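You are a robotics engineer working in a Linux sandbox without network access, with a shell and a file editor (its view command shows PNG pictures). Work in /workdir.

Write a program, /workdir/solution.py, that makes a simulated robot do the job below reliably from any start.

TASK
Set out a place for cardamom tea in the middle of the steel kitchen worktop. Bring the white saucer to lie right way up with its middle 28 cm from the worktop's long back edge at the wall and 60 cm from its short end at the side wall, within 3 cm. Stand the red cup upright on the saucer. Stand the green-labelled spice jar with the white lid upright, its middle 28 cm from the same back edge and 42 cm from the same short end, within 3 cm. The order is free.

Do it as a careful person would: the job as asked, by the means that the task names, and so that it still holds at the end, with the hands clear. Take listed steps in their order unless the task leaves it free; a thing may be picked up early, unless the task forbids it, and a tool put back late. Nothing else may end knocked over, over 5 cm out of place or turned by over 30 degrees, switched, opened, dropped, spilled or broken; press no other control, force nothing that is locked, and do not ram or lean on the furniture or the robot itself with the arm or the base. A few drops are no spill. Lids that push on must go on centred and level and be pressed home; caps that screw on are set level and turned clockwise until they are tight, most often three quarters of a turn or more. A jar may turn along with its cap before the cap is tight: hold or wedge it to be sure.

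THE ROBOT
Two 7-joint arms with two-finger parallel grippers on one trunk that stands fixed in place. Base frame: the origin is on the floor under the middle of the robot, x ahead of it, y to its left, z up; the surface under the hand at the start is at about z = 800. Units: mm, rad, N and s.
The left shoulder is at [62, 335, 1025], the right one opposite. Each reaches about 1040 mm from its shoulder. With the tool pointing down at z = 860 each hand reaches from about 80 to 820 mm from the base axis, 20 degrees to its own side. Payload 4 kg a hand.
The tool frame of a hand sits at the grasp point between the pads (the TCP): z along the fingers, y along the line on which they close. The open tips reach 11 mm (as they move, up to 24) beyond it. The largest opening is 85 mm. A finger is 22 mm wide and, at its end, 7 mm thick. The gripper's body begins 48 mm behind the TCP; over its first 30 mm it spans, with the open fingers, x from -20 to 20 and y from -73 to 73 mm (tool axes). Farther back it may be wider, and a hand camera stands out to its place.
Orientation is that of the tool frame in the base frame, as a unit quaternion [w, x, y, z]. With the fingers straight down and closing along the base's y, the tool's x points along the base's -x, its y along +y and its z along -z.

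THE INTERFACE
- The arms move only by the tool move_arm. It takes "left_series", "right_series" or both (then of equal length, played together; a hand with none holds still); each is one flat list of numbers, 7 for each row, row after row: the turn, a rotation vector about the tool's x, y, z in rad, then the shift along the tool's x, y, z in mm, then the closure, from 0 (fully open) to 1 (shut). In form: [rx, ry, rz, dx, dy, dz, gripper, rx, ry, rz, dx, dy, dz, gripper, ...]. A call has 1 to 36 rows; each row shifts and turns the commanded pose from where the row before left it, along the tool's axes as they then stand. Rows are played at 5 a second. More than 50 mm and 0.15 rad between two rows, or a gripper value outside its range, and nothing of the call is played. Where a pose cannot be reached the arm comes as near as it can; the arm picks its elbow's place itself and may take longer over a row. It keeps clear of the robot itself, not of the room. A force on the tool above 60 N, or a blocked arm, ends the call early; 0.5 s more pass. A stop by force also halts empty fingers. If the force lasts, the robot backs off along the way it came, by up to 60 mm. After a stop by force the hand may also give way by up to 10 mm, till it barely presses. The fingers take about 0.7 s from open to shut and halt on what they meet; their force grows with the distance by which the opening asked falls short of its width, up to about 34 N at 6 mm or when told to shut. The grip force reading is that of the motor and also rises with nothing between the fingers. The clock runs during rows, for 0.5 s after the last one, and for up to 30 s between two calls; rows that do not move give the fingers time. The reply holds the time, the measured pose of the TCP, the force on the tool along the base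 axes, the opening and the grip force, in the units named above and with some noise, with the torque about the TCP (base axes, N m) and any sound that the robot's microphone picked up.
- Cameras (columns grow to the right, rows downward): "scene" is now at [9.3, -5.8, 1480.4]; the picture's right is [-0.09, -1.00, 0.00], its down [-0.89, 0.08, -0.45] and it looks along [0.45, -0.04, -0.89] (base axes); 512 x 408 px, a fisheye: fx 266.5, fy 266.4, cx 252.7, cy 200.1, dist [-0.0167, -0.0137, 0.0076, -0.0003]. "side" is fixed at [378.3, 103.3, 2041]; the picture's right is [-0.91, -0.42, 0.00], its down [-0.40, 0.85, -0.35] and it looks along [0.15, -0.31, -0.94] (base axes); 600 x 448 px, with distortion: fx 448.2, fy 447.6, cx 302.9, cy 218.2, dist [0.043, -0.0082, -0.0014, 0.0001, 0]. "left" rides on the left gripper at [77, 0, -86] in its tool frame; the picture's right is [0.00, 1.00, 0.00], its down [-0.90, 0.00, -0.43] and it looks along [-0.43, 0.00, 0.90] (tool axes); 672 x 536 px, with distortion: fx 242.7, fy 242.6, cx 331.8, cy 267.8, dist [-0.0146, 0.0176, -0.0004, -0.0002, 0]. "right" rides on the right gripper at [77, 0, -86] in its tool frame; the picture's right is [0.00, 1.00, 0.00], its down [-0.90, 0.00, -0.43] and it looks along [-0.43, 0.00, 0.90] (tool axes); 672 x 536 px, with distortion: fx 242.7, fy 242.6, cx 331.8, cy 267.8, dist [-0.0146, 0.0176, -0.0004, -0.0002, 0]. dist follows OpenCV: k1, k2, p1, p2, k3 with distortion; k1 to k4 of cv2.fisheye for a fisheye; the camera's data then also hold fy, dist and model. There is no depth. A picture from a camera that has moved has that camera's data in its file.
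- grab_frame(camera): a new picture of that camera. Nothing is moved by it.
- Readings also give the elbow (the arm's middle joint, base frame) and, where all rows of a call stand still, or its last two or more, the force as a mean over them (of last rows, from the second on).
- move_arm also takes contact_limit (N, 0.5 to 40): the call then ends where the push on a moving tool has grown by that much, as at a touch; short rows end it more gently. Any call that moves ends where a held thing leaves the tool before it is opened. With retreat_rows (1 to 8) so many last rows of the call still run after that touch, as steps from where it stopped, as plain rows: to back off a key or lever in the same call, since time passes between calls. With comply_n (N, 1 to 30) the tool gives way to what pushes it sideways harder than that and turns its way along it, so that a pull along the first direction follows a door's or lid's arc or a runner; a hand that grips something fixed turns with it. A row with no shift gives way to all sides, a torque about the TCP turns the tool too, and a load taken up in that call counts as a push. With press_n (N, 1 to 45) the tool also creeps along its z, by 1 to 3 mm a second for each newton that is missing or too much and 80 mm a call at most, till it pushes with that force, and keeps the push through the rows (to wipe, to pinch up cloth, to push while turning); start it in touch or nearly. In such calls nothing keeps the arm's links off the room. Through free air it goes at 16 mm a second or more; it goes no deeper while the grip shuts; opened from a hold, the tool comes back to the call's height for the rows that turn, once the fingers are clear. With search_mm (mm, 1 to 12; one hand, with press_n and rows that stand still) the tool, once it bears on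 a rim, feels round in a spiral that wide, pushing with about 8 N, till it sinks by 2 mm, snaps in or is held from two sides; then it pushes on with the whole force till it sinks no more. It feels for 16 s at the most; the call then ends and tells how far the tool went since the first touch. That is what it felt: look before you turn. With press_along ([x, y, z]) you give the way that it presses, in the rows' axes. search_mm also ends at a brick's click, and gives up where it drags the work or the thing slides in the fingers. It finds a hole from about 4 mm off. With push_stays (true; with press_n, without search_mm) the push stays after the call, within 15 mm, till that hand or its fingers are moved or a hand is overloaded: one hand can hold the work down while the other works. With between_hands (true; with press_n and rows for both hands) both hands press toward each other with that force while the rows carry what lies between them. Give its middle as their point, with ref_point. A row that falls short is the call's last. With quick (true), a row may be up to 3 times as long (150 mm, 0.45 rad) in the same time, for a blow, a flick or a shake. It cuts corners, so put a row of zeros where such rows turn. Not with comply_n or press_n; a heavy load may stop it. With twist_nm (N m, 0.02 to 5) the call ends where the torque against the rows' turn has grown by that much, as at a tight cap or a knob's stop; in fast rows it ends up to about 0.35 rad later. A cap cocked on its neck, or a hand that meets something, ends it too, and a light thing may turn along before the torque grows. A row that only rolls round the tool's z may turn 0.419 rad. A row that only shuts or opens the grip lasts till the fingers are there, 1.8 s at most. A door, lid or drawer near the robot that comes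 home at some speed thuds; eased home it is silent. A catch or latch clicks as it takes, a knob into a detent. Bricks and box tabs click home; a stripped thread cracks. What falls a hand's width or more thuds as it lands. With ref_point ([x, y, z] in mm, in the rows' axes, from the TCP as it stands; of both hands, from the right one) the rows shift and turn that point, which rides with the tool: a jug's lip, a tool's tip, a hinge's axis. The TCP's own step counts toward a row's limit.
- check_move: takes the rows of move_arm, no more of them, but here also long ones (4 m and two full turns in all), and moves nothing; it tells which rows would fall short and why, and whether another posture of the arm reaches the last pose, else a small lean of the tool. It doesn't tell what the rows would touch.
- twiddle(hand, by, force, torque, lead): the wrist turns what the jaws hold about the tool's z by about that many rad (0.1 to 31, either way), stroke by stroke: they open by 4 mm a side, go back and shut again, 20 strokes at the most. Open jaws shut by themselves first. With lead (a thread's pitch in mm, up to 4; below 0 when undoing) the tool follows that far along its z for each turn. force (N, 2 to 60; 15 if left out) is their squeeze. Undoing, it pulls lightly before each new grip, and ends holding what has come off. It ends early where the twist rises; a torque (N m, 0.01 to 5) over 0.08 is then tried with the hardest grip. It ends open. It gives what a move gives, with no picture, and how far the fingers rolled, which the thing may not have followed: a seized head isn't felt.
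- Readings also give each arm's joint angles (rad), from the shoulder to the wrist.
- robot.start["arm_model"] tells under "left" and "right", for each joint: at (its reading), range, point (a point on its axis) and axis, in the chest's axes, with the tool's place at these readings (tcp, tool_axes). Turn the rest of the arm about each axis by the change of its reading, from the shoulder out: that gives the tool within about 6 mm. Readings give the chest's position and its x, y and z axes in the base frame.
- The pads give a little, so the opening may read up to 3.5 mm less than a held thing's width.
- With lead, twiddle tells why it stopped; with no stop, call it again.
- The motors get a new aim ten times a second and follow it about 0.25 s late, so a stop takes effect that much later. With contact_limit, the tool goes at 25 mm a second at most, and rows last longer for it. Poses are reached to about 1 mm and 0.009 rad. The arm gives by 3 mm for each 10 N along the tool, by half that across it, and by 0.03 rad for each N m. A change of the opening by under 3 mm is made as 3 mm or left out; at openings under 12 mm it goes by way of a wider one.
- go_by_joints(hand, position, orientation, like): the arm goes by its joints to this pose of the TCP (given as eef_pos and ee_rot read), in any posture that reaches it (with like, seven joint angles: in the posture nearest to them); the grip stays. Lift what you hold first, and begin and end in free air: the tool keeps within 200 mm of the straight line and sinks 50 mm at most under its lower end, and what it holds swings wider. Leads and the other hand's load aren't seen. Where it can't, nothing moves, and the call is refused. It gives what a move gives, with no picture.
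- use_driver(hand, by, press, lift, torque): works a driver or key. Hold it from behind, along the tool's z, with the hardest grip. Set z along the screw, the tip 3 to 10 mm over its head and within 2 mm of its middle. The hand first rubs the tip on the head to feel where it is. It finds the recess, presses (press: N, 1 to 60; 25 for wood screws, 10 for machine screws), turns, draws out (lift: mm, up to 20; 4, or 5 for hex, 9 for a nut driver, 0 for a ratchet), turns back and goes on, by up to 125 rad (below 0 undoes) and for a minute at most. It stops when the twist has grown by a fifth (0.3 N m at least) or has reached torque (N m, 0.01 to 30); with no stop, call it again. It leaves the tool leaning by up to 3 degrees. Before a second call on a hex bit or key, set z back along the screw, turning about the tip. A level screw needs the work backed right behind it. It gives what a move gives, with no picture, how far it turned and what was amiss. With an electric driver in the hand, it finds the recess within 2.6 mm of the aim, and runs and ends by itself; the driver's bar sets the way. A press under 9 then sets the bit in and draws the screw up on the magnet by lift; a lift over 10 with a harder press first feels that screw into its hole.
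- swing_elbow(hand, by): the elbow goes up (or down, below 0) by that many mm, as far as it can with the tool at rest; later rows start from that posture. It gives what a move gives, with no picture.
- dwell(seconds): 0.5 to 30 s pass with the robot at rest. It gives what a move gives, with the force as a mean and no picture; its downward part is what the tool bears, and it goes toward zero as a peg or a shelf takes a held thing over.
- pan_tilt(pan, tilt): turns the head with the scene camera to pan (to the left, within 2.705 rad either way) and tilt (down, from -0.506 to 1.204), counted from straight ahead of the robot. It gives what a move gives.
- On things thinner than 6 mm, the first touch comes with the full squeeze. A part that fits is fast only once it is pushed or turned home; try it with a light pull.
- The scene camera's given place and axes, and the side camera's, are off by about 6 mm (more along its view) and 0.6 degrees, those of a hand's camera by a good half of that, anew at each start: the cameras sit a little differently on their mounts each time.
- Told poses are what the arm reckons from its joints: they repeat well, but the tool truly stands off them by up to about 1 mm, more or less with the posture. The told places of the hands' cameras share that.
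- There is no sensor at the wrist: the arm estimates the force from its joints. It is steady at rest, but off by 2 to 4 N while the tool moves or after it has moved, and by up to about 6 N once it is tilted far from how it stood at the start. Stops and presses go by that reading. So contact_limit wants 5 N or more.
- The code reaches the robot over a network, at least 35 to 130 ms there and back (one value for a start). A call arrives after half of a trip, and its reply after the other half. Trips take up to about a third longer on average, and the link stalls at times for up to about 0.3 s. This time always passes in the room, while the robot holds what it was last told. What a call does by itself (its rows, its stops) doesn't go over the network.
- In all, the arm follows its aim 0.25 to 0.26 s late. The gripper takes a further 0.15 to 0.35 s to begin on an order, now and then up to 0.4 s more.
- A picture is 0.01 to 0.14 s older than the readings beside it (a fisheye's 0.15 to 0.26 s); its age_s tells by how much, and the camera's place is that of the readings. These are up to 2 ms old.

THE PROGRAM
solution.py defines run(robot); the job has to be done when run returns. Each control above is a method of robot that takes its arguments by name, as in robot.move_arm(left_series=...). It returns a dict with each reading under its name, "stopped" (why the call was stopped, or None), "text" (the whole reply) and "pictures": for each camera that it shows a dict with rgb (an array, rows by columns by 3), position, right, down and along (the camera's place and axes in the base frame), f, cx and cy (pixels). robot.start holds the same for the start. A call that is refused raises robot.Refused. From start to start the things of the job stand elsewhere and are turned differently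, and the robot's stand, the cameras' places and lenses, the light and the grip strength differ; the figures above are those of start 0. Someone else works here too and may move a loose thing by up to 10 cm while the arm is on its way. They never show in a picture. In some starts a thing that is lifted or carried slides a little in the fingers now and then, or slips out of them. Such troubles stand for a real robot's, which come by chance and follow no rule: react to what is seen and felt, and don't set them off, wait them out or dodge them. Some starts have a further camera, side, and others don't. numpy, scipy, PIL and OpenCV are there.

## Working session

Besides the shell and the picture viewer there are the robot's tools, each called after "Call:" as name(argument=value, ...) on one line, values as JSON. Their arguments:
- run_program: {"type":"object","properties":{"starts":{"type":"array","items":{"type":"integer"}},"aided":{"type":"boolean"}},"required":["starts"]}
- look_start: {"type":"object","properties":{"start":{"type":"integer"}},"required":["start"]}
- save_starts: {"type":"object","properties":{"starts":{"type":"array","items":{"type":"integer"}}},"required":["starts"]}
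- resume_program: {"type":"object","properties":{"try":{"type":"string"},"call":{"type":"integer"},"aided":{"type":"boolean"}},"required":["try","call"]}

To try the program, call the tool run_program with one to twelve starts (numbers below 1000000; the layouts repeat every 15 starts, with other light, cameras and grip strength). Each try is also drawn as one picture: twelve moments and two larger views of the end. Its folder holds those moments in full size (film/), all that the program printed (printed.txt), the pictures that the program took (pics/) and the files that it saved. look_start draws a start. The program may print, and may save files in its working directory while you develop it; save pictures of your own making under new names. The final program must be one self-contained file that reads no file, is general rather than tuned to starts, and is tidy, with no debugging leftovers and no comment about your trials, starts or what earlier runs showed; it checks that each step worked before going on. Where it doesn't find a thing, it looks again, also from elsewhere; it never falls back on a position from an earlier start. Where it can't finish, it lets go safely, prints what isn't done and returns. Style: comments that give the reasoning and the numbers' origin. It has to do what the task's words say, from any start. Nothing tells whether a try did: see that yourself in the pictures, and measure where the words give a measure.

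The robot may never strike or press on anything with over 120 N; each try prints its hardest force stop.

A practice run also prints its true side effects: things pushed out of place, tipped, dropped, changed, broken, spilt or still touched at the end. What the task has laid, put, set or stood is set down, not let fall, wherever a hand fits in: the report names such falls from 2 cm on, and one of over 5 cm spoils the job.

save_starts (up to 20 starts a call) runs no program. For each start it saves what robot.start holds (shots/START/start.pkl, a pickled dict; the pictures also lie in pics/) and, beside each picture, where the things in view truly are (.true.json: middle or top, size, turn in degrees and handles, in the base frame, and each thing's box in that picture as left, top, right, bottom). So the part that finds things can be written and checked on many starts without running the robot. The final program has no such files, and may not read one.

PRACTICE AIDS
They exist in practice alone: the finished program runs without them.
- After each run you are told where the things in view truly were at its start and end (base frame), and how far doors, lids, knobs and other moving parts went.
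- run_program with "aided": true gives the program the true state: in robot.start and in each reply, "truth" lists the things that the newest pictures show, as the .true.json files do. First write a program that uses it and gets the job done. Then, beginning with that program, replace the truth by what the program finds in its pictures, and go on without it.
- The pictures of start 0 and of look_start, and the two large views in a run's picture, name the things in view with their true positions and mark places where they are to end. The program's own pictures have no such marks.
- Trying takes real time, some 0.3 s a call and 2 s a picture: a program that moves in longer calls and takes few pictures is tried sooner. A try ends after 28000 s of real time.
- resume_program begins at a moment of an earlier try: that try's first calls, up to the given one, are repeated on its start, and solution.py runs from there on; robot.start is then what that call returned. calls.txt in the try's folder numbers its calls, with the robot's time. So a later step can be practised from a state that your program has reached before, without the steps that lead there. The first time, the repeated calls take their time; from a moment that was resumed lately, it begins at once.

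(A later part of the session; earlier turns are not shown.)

View /workdir/pics/m_scene.png

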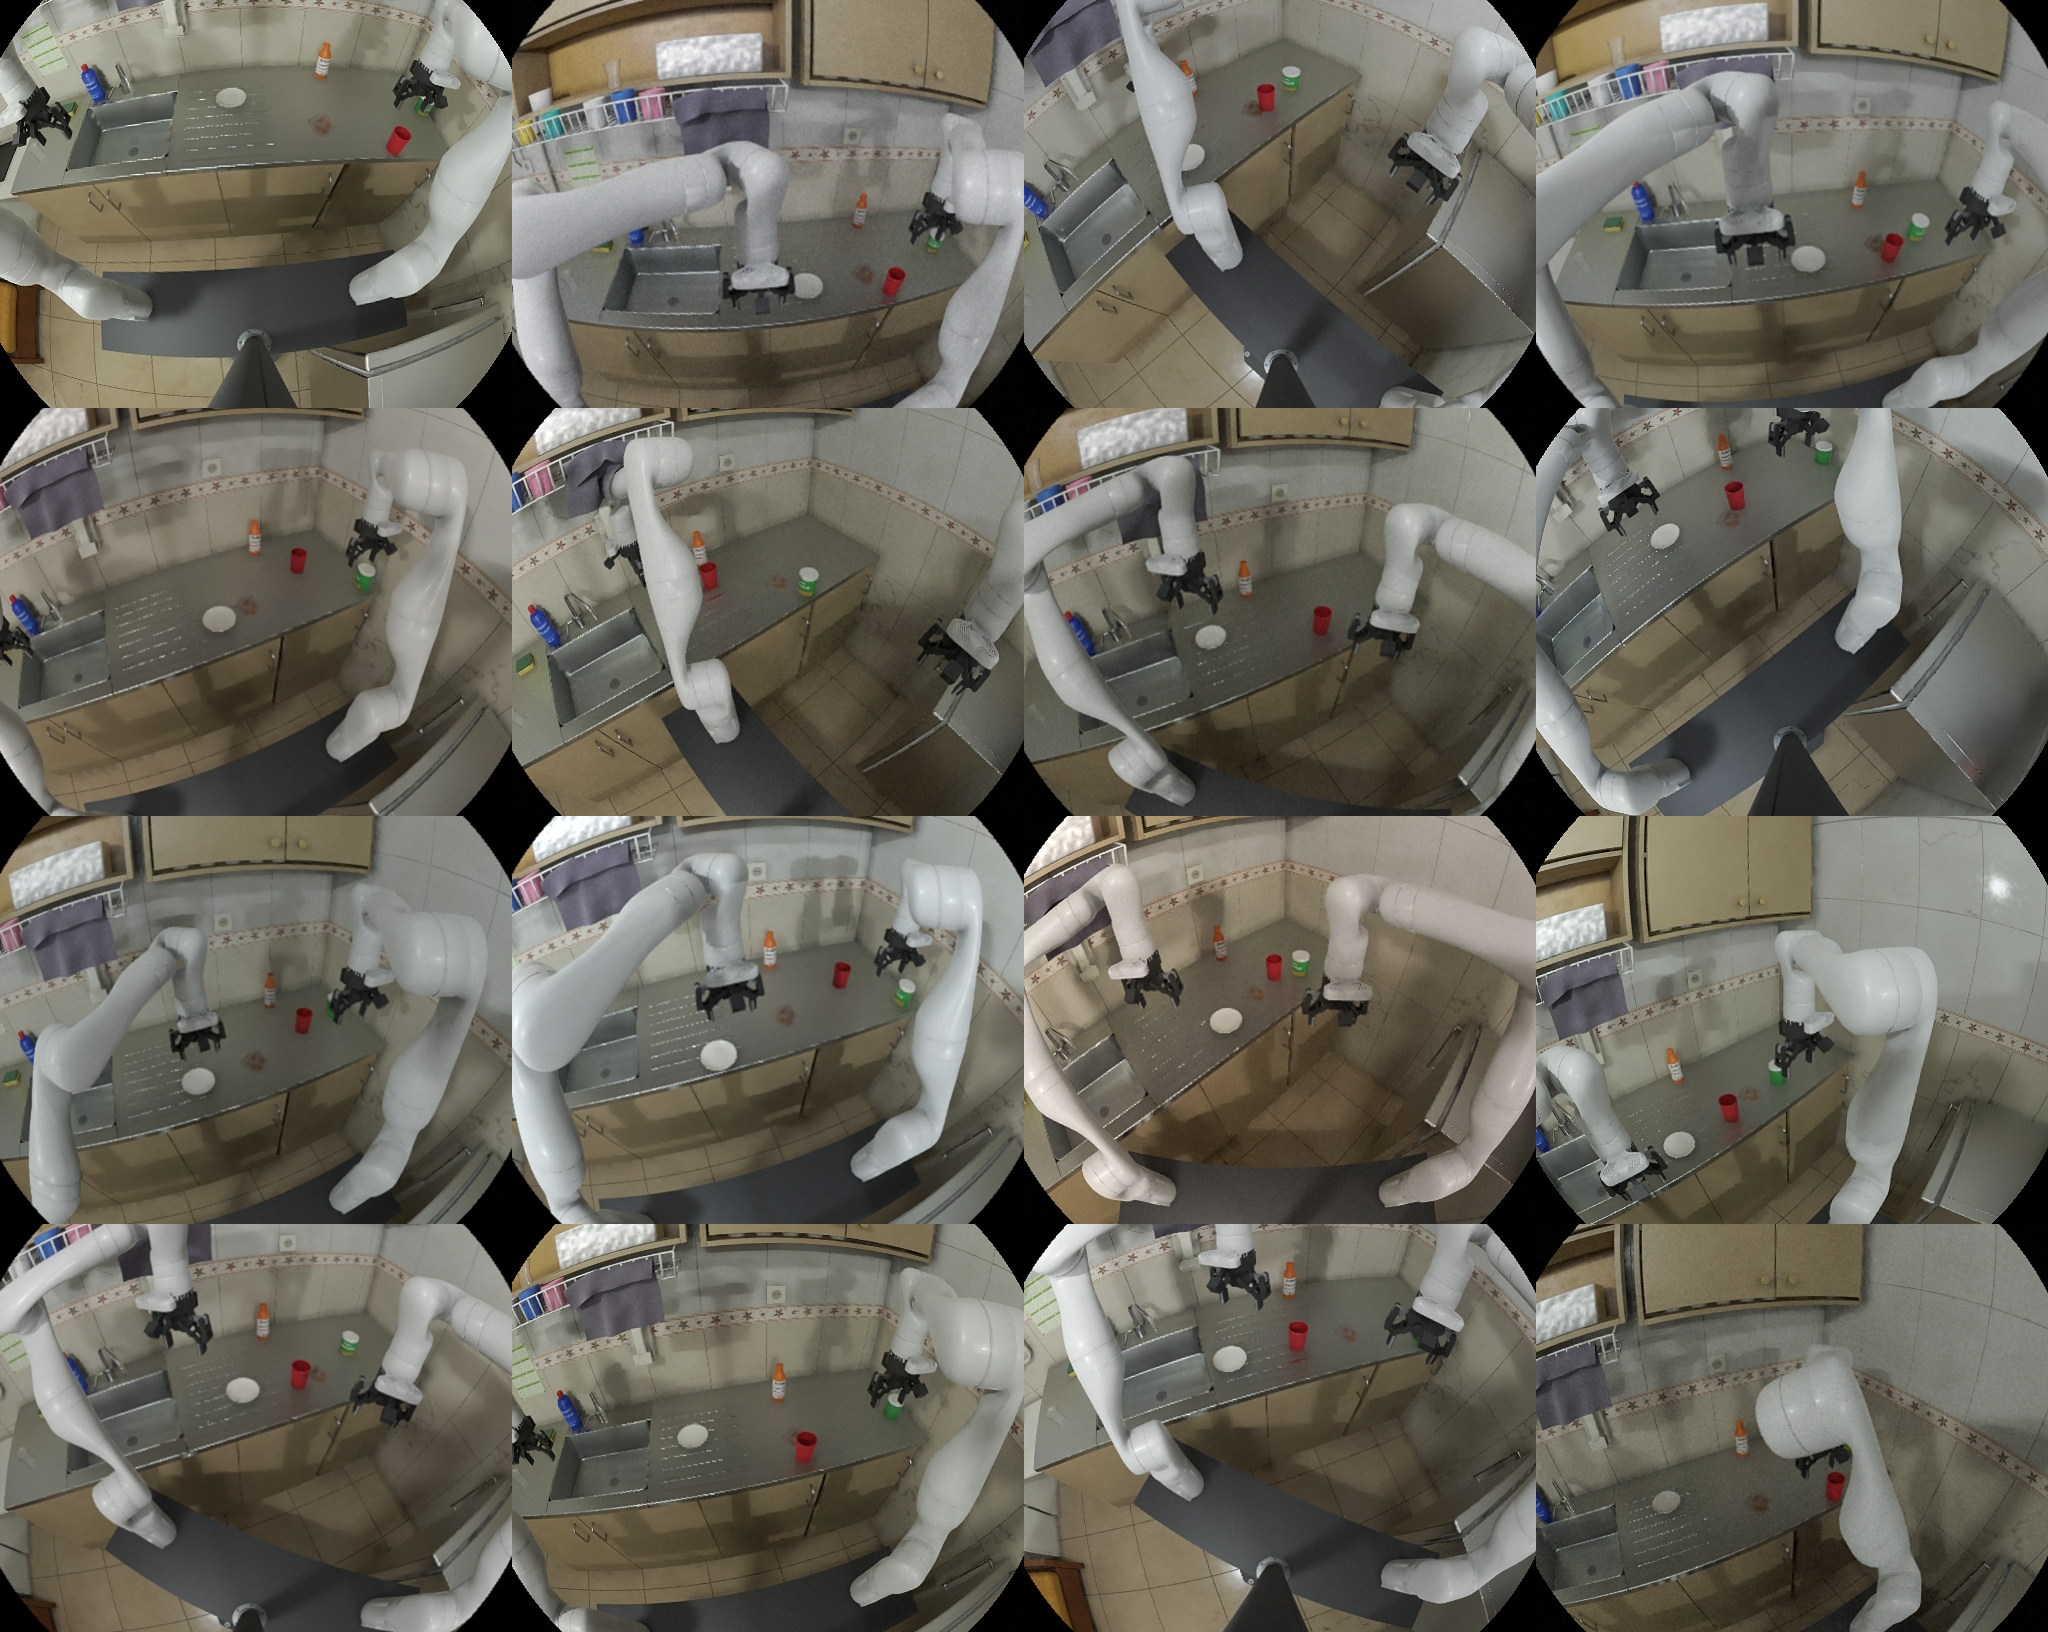

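View /workdir/pics/m_side.png

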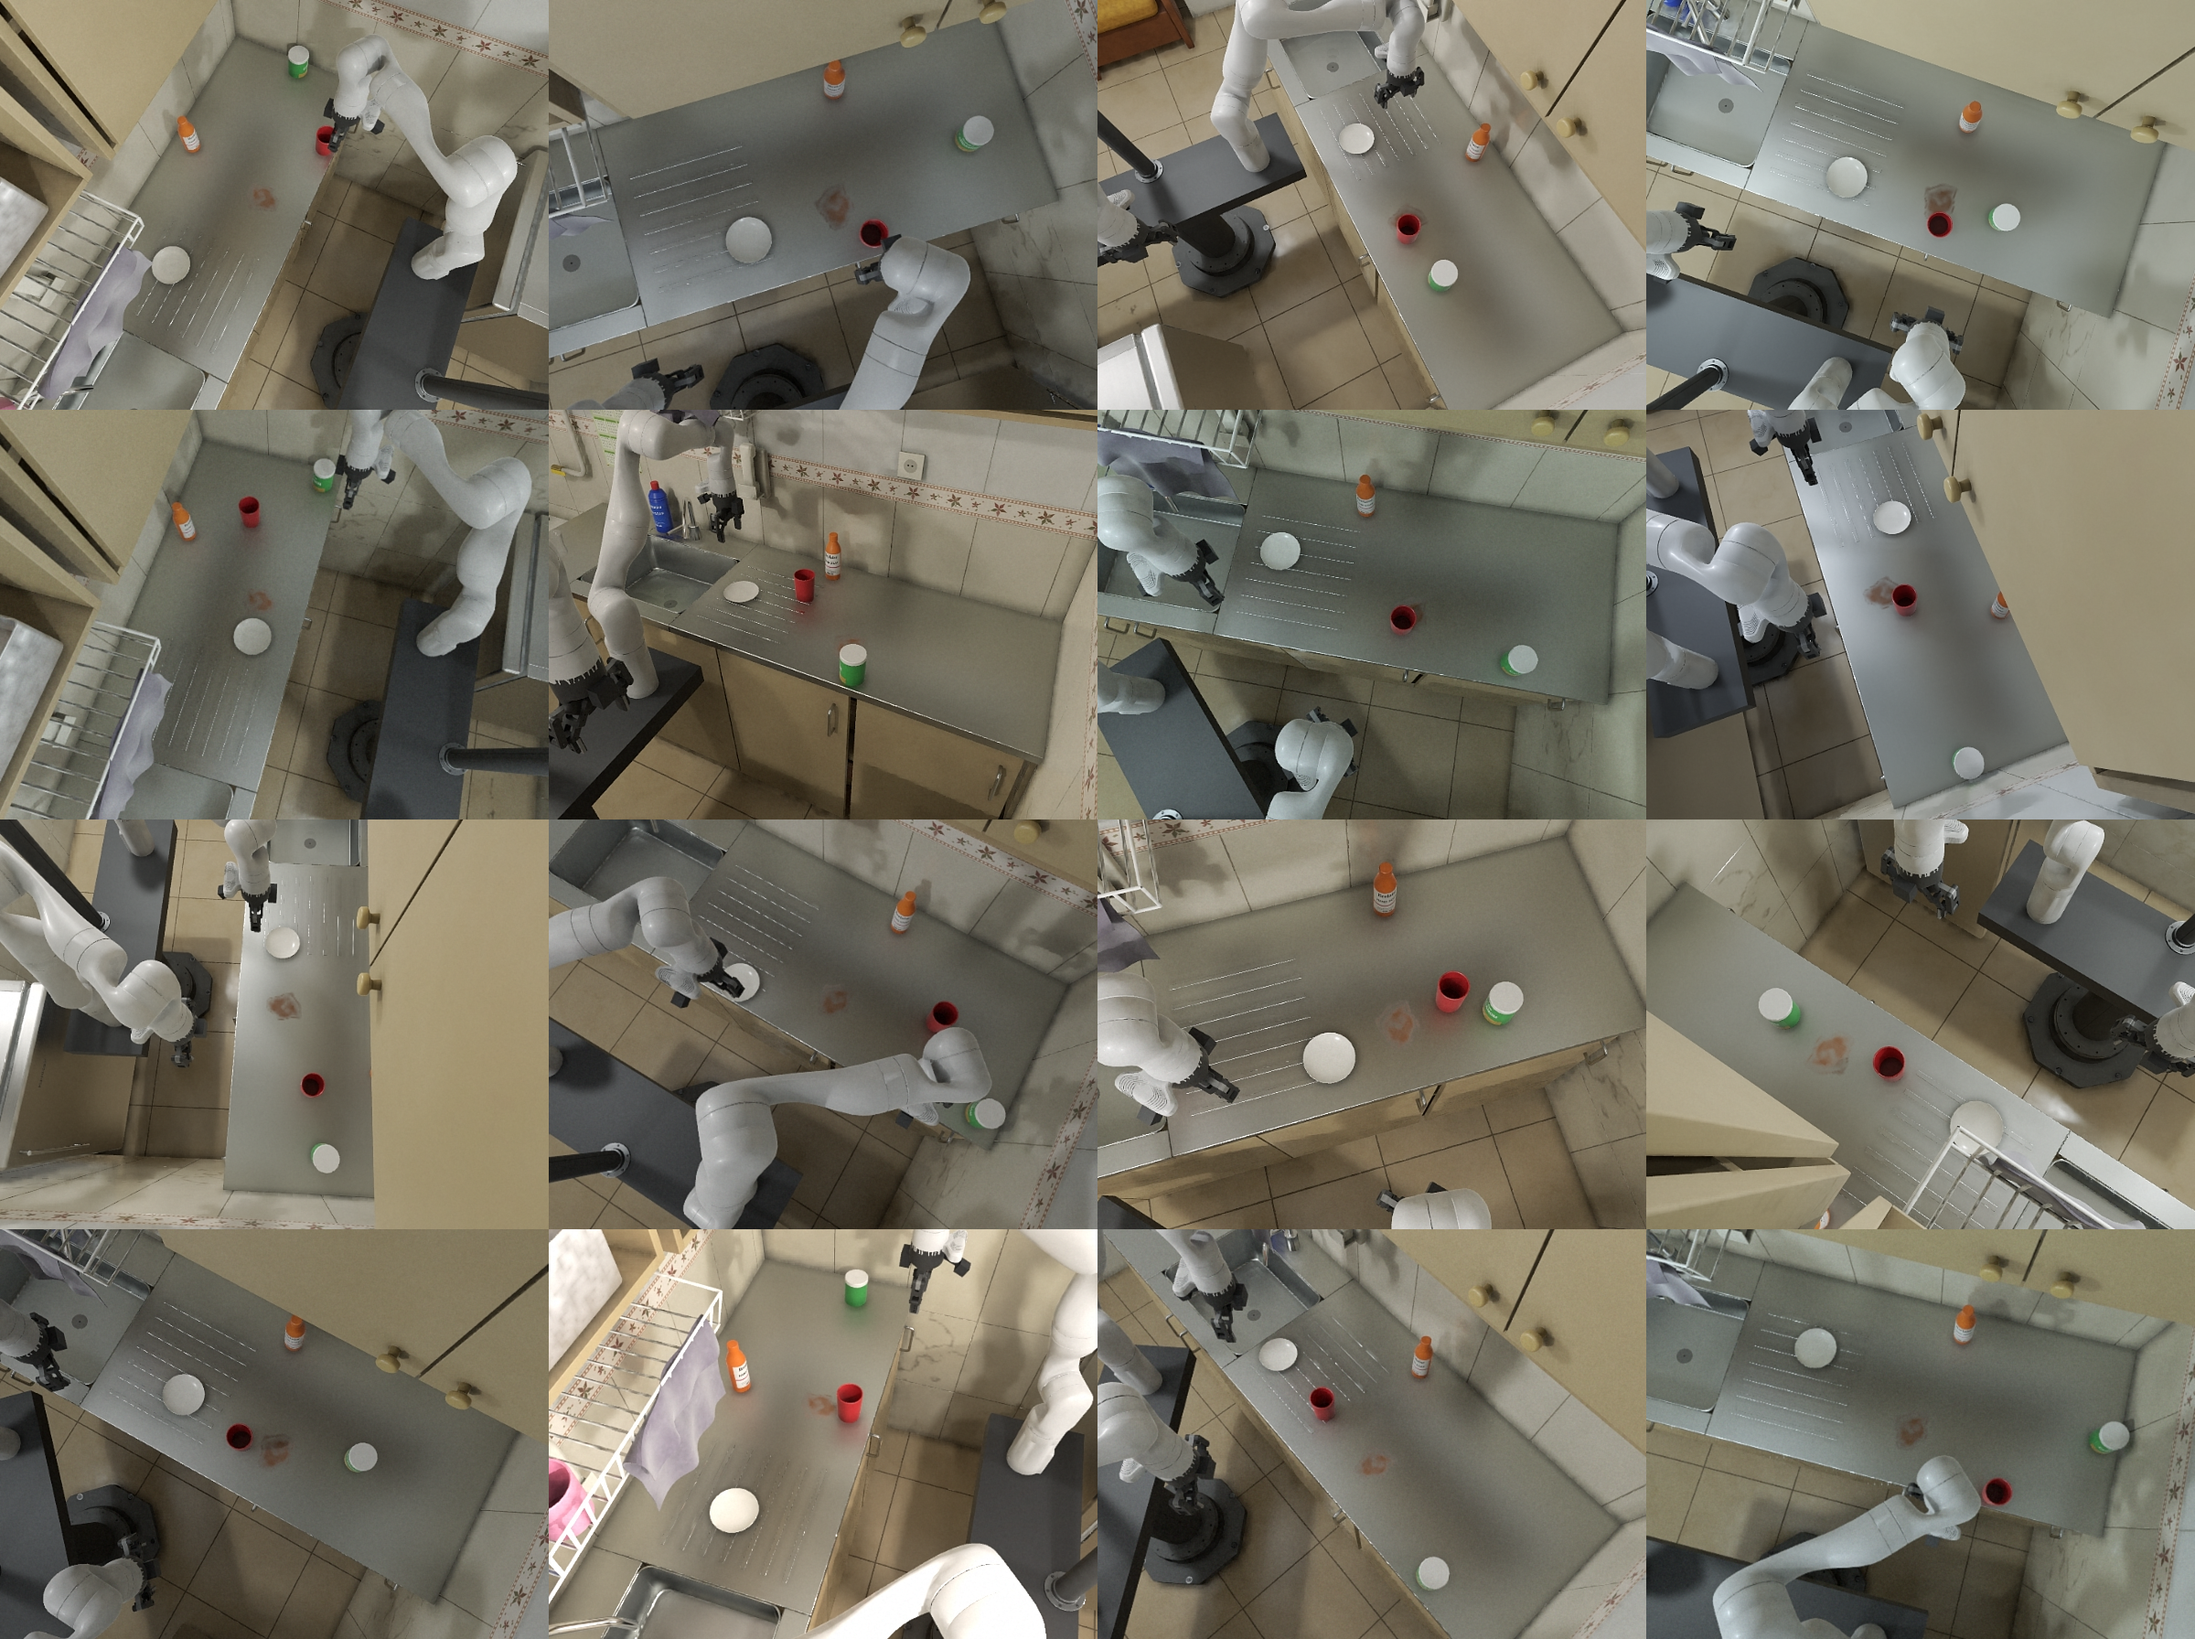

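```bash
mkdir -p /workdir/dev; cd /workdir; cat > dev/lib.py <<'E'
import json,glob,pickle,numpy as np,cv2
from PIL import Image
class Cam:
    def __init__(s,p):
        s.rgb=p.get('rgb'); s.pos=np.array(p['position'],float)
        R=np.array([p['right'],p['down'],p['along']],float)
        U,_,V=np.linalg.svd(R); s.R=U@V
        s.f=np.array([p['f'],p.get('fy',p['f'])]); s.c=np.array([p['cx'],p['cy']]); s.d=np.array(p.get('dist',[0]*5),float); s.fish=p.get('model')=='fisheye'
    def proj(s,P):
        q=(np.asarray(P,float)-s.pos)@s.R.T
        x,y,z=q[...,0],q[...,1],q[...,2]
        if s.fish:
            r=np.hypot(x,y)+1e-9; t=np.arctan2(r,z); k=s.d
            td=t*(1+k[0]*t**2+k[1]*t**4+k[2]*t**6+k[3]*t**8)
            uv=np.stack([x/r*td,y/r*td],-1); ok=t<1.3
        else:
            ok=z>1; z=np.where(ok,z,1); x=x/z;y=y/z; r2=x*x+y*y; k=s.d
            g=1+k[0]*r2+k[1]*r2**2+k[4]*r2**3
            uv=np.stack([x*g+2*k[2]*x*y+k[3]*(r2+2*x*x),y*g+k[2]*(r2+2*y*y)+2*k[3]*x*y],-1)
        uv=uv*s.f+s.c
        return np.where(ok[...,None],uv,-1e4)
    def ray(s,uv):
        uv=np.asarray(uv,float).reshape(-1,1,2); K=np.array([[s.f[0],0,s.c[0]],[0,s.f[1],s.c[1]],[0,0,1]])
        n=(cv2.fisheye.undistortPoints(uv,K,s.d) if s.fish else cv2.undistortPointsIter(uv,K,s.d,None,None,(3,50,1e-9))).reshape(-1,2)
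        d=np.c_[n,np.ones(len(n))]@s.R
        return d/np.linalg.norm(d,axis=1,keepdims=True)
def start(s): return pickle.load(open(f'/workdir/shots/{s}/start.pkl','rb'))
def truth(s):
    out={}
    for f in glob.glob(f'/workdir/shots/{s%15}/pics/*.true.json'):
        for t in json.load(open(f))['things']:
            if t.get('centre',[0,0,0])[2]<1200: out[t['name']]=t
    return out
def frame(s):
    "origin, u axis (from side wall), v axis (from back wall)"
    t=truth(s)['kitchen counter']; a=np.radians(t['yaw'])
    u=-np.array([np.cos(a),np.sin(a),0]); v=np.array([-u[1],u[0],0])
    o=np.array(t['top'])-550*u-270*v; o[2]=0
    return o,np.array([u,v,[0,0,1]])
def warp(cam,P):
    uv=cam.proj(P).astype(np.float32)
    return cv2.remap(cam.rgb,uv[...,0],uv[...,1],cv2.INTER_CUBIC)
def ortho(cam,s,z=800,u=(-150,1400),v=(-150,750),res=2):
    o,A=frame(s)
    U,V=np.meshgrid(np.arange(u[1],u[0],-res),np.arange(v[0],v[1],res))
    return warp(cam,o+np.stack([U,V,U*0+z],-1)@A)
E
cat > dev/t1.py <<'E'
from lib import *
ims=[]
for s,c in [(4,'scene'),(12,'scene'),(5,'scene'),(6,'side'),(4,'right'),(2,'left')]:
    im=ortho(Cam(start(s)['pictures'][c]),s).copy()
    for u in (0,600,1200):
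      for v in (0,280,550): cv2.drawMarker(im,(int((1400-u)/2),int((v+150)/2)),(255,0,255),0,8)
    ims.append(im)
Image.fromarray(np.vstack([np.hstack(ims[i:i+2]) for i in (0,2,4)])).save('/workdir/pics/o.png')
for s in range(15):
    o,A=frame(s); T=truth(s)
    print(s,'robot',(A@-o)[:2].round(),*[(n,(A@(np.array(T[n]['centre'])-o))[:2].round().tolist()) for n in ('saucer','cup','cardamom jar')])
E
cd dev; python t1.py
```

```text
0 robot [ 850. 1000.] ('saucer', [869.0, 222.0]) ('cup', [299.0, 489.0]) ('cardamom jar', [48.0, 278.0])
1 robot [1000. 1000.] ('saucer', [789.0, 395.0]) ('cup', [489.0, 472.0]) ('cardamom jar', [172.0, 308.0])
2 robot [1050. 1050.] ('saucer', [875.0, 395.0]) ('cup', [512.0, 402.0]) ('cardamom jar', [349.0, 380.0])
3 robot [1000. 1000.] ('saucer', [824.0, 400.0]) ('cup', [534.0, 442.0]) ('cardamom jar', [374.0, 365.0])
4 robot [ 850. 1000.] ('saucer', [671.0, 392.0]) ('cup', [276.0, 267.0]) ('cardamom jar', [71.0, 466.0])
5 robot [1100. 1050.] ('saucer', [972.0, 302.0]) ('cup', [775.0, 225.0]) ('cardamom jar', [497.0, 485.0])
6 robot [1050. 1000.] ('saucer', [956.0, 260.0]) ('cup', [575.0, 411.0]) ('cardamom jar', [258.0, 463.0])
7 robot [ 850. 1000.] ('saucer', [778.0, 276.0]) ('cup', [494.0, 330.0]) ('cardamom jar', [45.0, 322.0])
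8 robot [ 850. 1000.] ('saucer', [774.0, 393.0]) ('cup', [300.0, 288.0]) ('cardamom jar', [106.0, 248.0])
9 robot [ 850. 1000.] ('saucer', [815.0, 473.0]) ('cup', [275.0, 288.0]) ('cardamom jar', [66.0, 460.0])
10 robot [1050. 1000.] ('saucer', [723.0, 414.0]) ('cup', [425.0, 351.0]) ('cardamom jar', [324.0, 406.0])
11 robot [1100. 1050.] ('saucer', [916.0, 419.0]) ('cup', [688.0, 424.0]) ('cardamom jar', [412.0, 393.0])
12 robot [1050. 1000.] ('saucer', [852.0, 363.0]) ('cup', [650.0, 397.0]) ('cardamom jar', [349.0, 290.0])
13 robot [ 850. 1000.] ('saucer', [916.0, 280.0]) ('cup', [554.0, 460.0]) ('cardamom jar', [108.0, 354.0])
14 robot [1050. 1000.] ('saucer', [1010.0, 372.0]) ('cup', [770.0, 382.0]) ('cardamom jar', [237.0, 470.0])
```

View /workdir/pics/o.png

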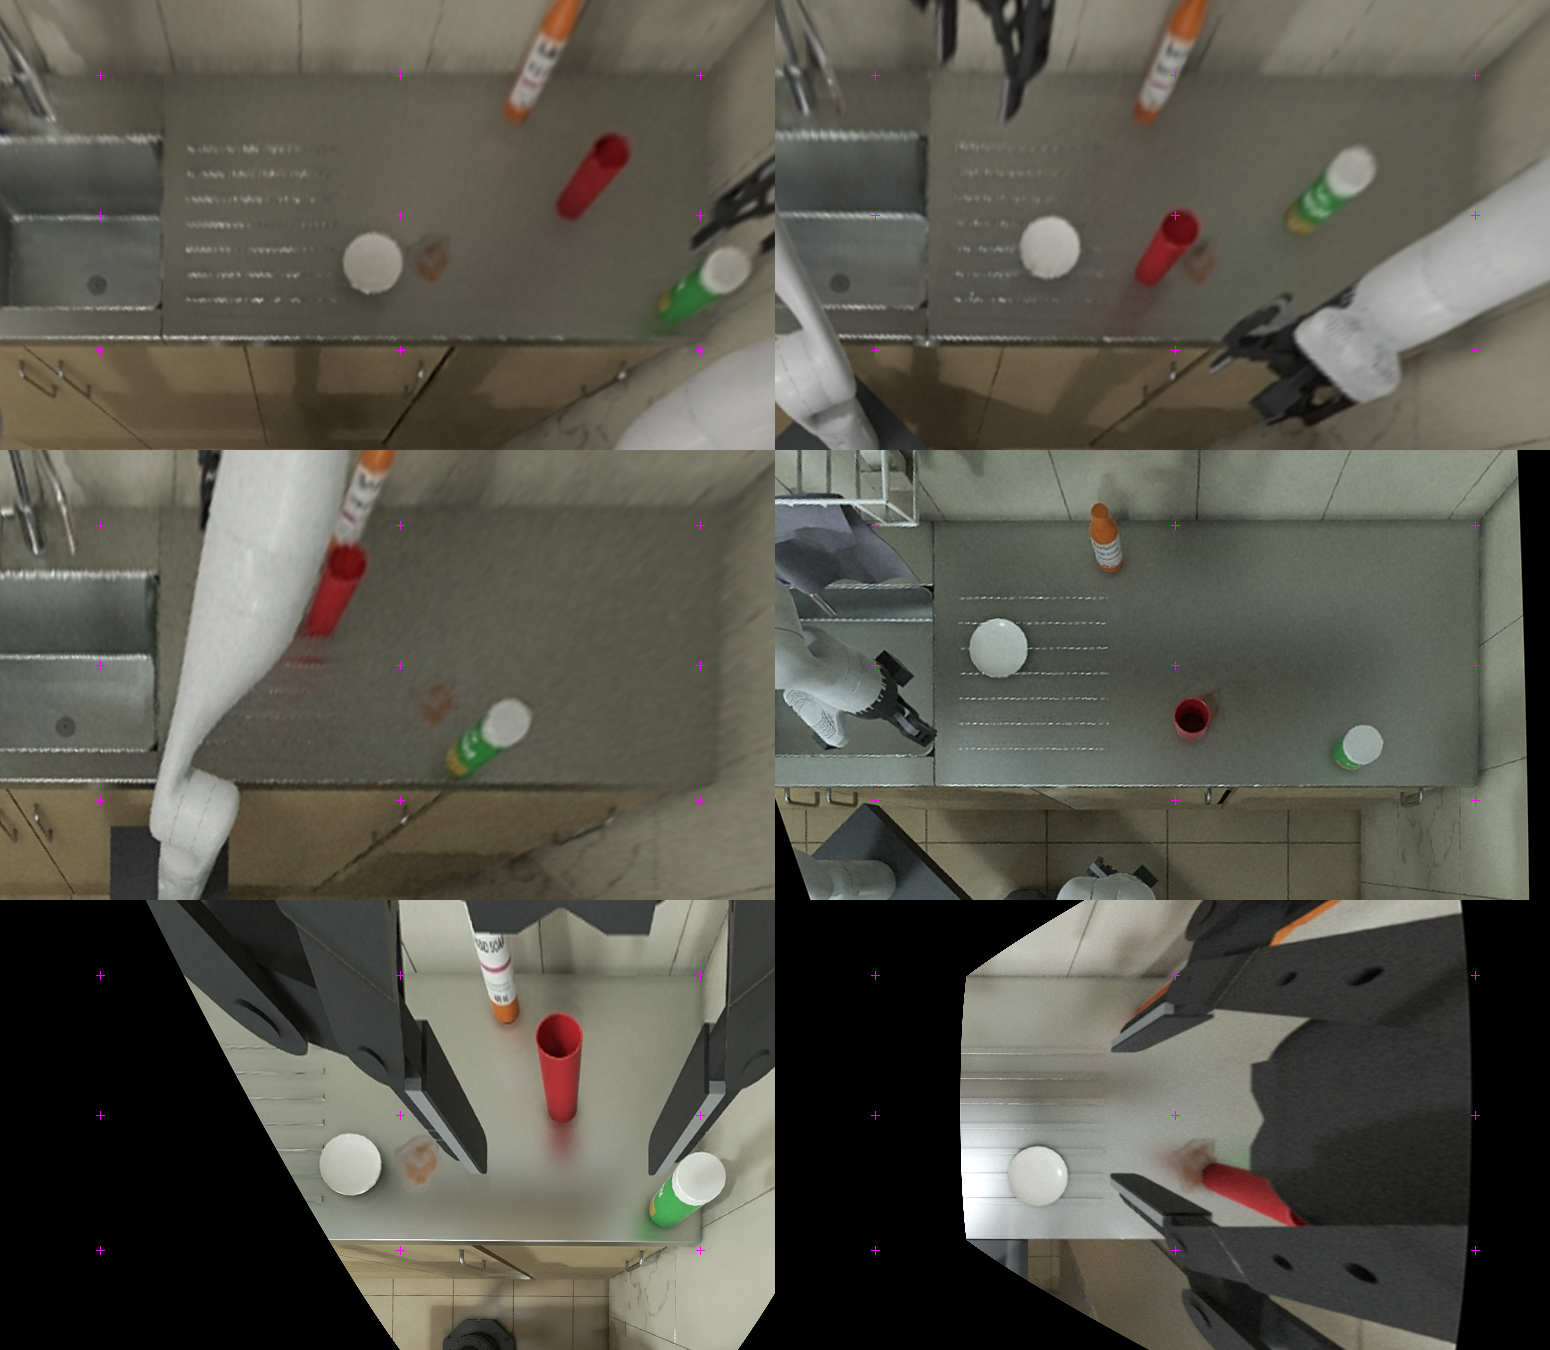

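```bash
cd /workdir/dev; cat > t2.py <<'E'
from lib import *
# sparse stereo of the static room between starts, in worktop coordinates
import itertools
cams=[]
sift=cv2.SIFT_create(contrastThreshold=0.01)
for s in range(20):
    st=start(s); o,A=frame(s)
    for c in ('scene','side'):
        if c not in st['pictures']: continue
        cam=Cam(st['pictures'][c]); g=cv2.resize(cv2.cvtColor(cam.rgb,cv2.COLOR_RGB2GRAY),None,fx=2,fy=2,interpolation=cv2.INTER_CUBIC)
        k,d=sift.detectAndCompute(g,None); uv=(np.array([p.pt for p in k])+.5)/2-.5
        cams.append((A@(cam.pos-o),cam.ray(uv)@A.T,d,cam.rgb[uv[:,1].astype(int),uv[:,0].astype(int)]))
P=[];C=[]
bf=cv2.BFMatcher()
for a,b in itertools.combinations(cams,2):
    if np.linalg.norm(a[0]-b[0])<140: continue
    for m,n in bf.knnMatch(a[2],b[2],2):
        if m.distance>0.7*n.distance: continue
        r1,r2=a[1][m.queryIdx],b[1][m.trainIdx]
        if r1@r2>np.cos(0.17): continue
        t=np.linalg.lstsq(np.c_[r1,-r2],b[0]-a[0],rcond=None)[0]
        p,q=a[0]+t[0]*r1,b[0]+t[1]*r2
        if min(t)>200 and np.linalg.norm(p-q)<15: P.append((p+q)/2);C.append(a[3][m.queryIdx])
P=np.array(P);C=np.array(C);print(len(P))
def plot(i,j,ri,rj):
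    im=np.full((int((rj[1]-rj[0])/2.5),int((ri[1]-ri[0])/2.5),3),255,np.uint8)
    for x in range(ri[0],ri[1],100):
        X=int((x-ri[0])/2.5); im[:,X]=225; cv2.putText(im,str(x//100),(X,12),0,.4,(0,0,255))
    for y in range(rj[0]+100,rj[1],100):
        Y=int((rj[1]-y)/2.5); im[Y]=225; cv2.putText(im,str(y//100),(0,Y),0,.4,(0,0,255))
    for p,c in zip(P,C): cv2.circle(im,(int((p[i]-ri[0])/2.5),int((rj[1]-p[j])/2.5)),1,c.tolist(),-1)
    return im
Image.fromarray(np.hstack([plot(1,2,(-100,1700),(600,2000)),plot(0,2,(-100,1800),(600,2000))])).save('/workdir/pics/o.png')
E
python t2.py; python -c "
from PIL import Image
a=[Image.open('/workdir/shots/%s.png'%p) for p in ['1/pics/000_scene','5/pics/000_side','7/pics/000_scene','2/pics/000_scene']]
M=Image.new('RGB',(1600,1240))
for i,im in enumerate(a): M.paste(im.resize((800,620),Image.LANCZOS),(i%2*800,i//2*620))
M.save('/workdir/pics/o2.png')"
```

```text
2871
```

View /workdir/pics/o.png

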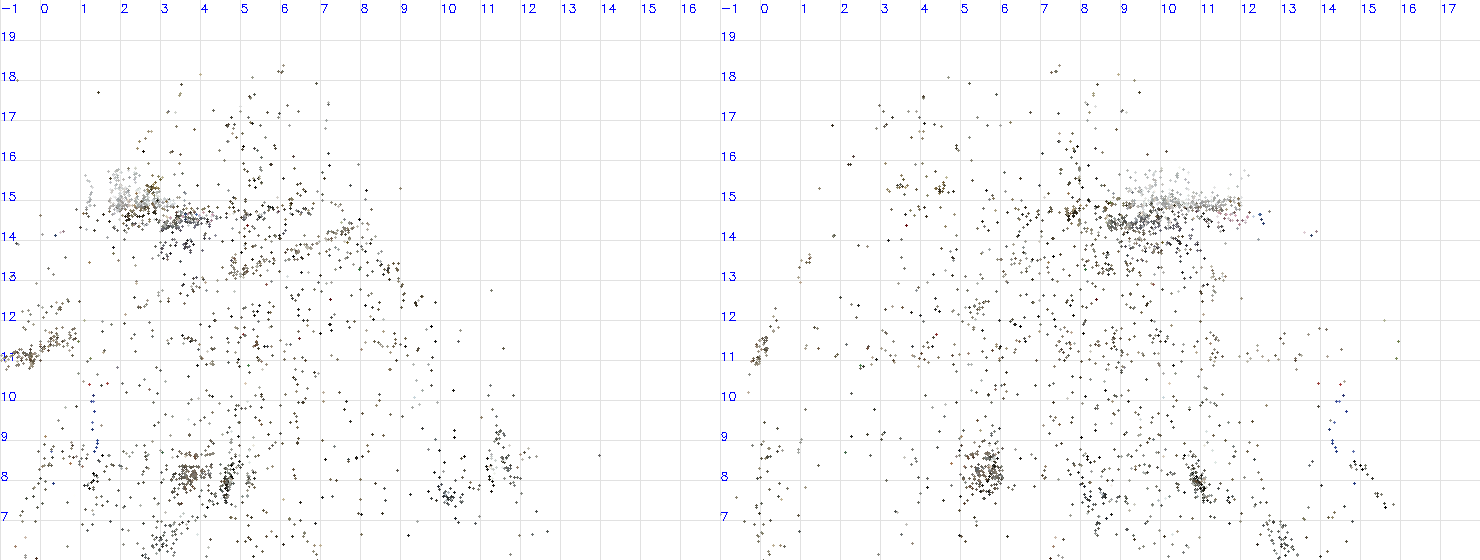

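View /workdir/pics/o2.png

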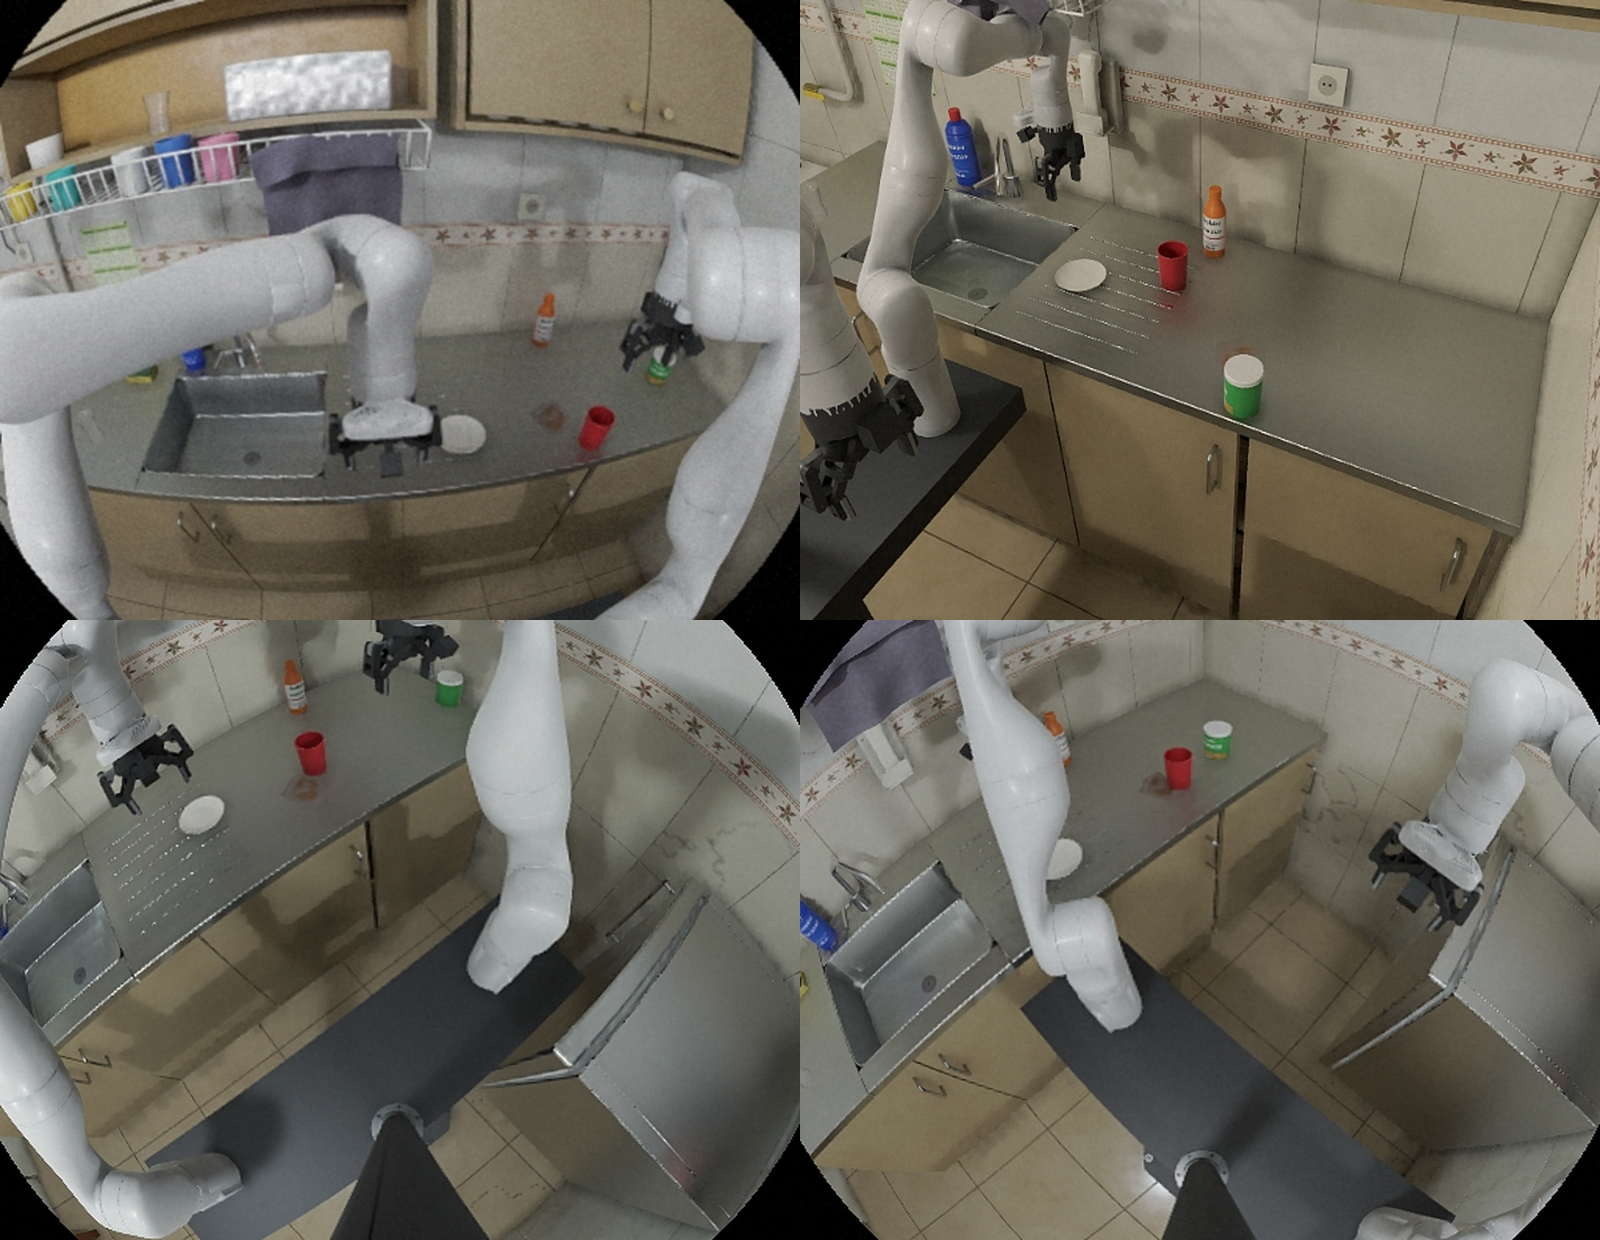

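```bash
cd /workdir/dev; cat > t3.py <<'E'
from lib import *
def tri(obs):
    M=np.zeros((3,3));b=np.zeros(3)
    for s,c,uv in obs:
        cam=Cam(start(s)['pictures'][c]);o,A=frame(s)
        p=A@(cam.pos-o);r=A@cam.ray(uv)[0];Q=np.eye(3)-np.outer(r,r);M+=Q;b+=Q@p
    return np.linalg.solve(M,b).round()
k=np.array([512/800,408/620])
print('fridge corner',tri([(7,'scene',k*(557,1050-620)),(2,'scene',k*(1432-800,975-620)),(0,'scene',(366,355))]))
def plane(s,c,v):
    o,A=frame(s);cam=Cam(start(s)['pictures'][c])
    U,Z=np.meshgrid(np.arange(1400,0,-2),np.arange(1650,1100,-2))
    im=warp(cam,o+np.stack([U,U*0+v,Z],-1)@A).copy()
    for u in range(100,1400,100):
        for z in range(1200,1650,100): cv2.drawMarker(im,((1400-u)//2,(1650-z)//2),(255,0,255),0,6)
        cv2.putText(im,str(u//100),((1400-u)//2,12),0,.4,(0,0,255))
    for z in range(1200,1650,100): cv2.putText(im,str(z//100),(0,(1650-z)//2),0,.4,(0,0,255))
    return im
ims=[plane(s,c,350) for s,c in [(4,'scene'),(13,'scene'),(0,'side'),(13,'side'),(11,'scene'),(8,'scene')]]
Image.fromarray(np.vstack([np.hstack(ims[i:i+2]) for i in (0,2,4)])).save('/workdir/pics/o.png')
E
python t3.py
```

```text
fridge corner [ 597. 1117.  894.]
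```

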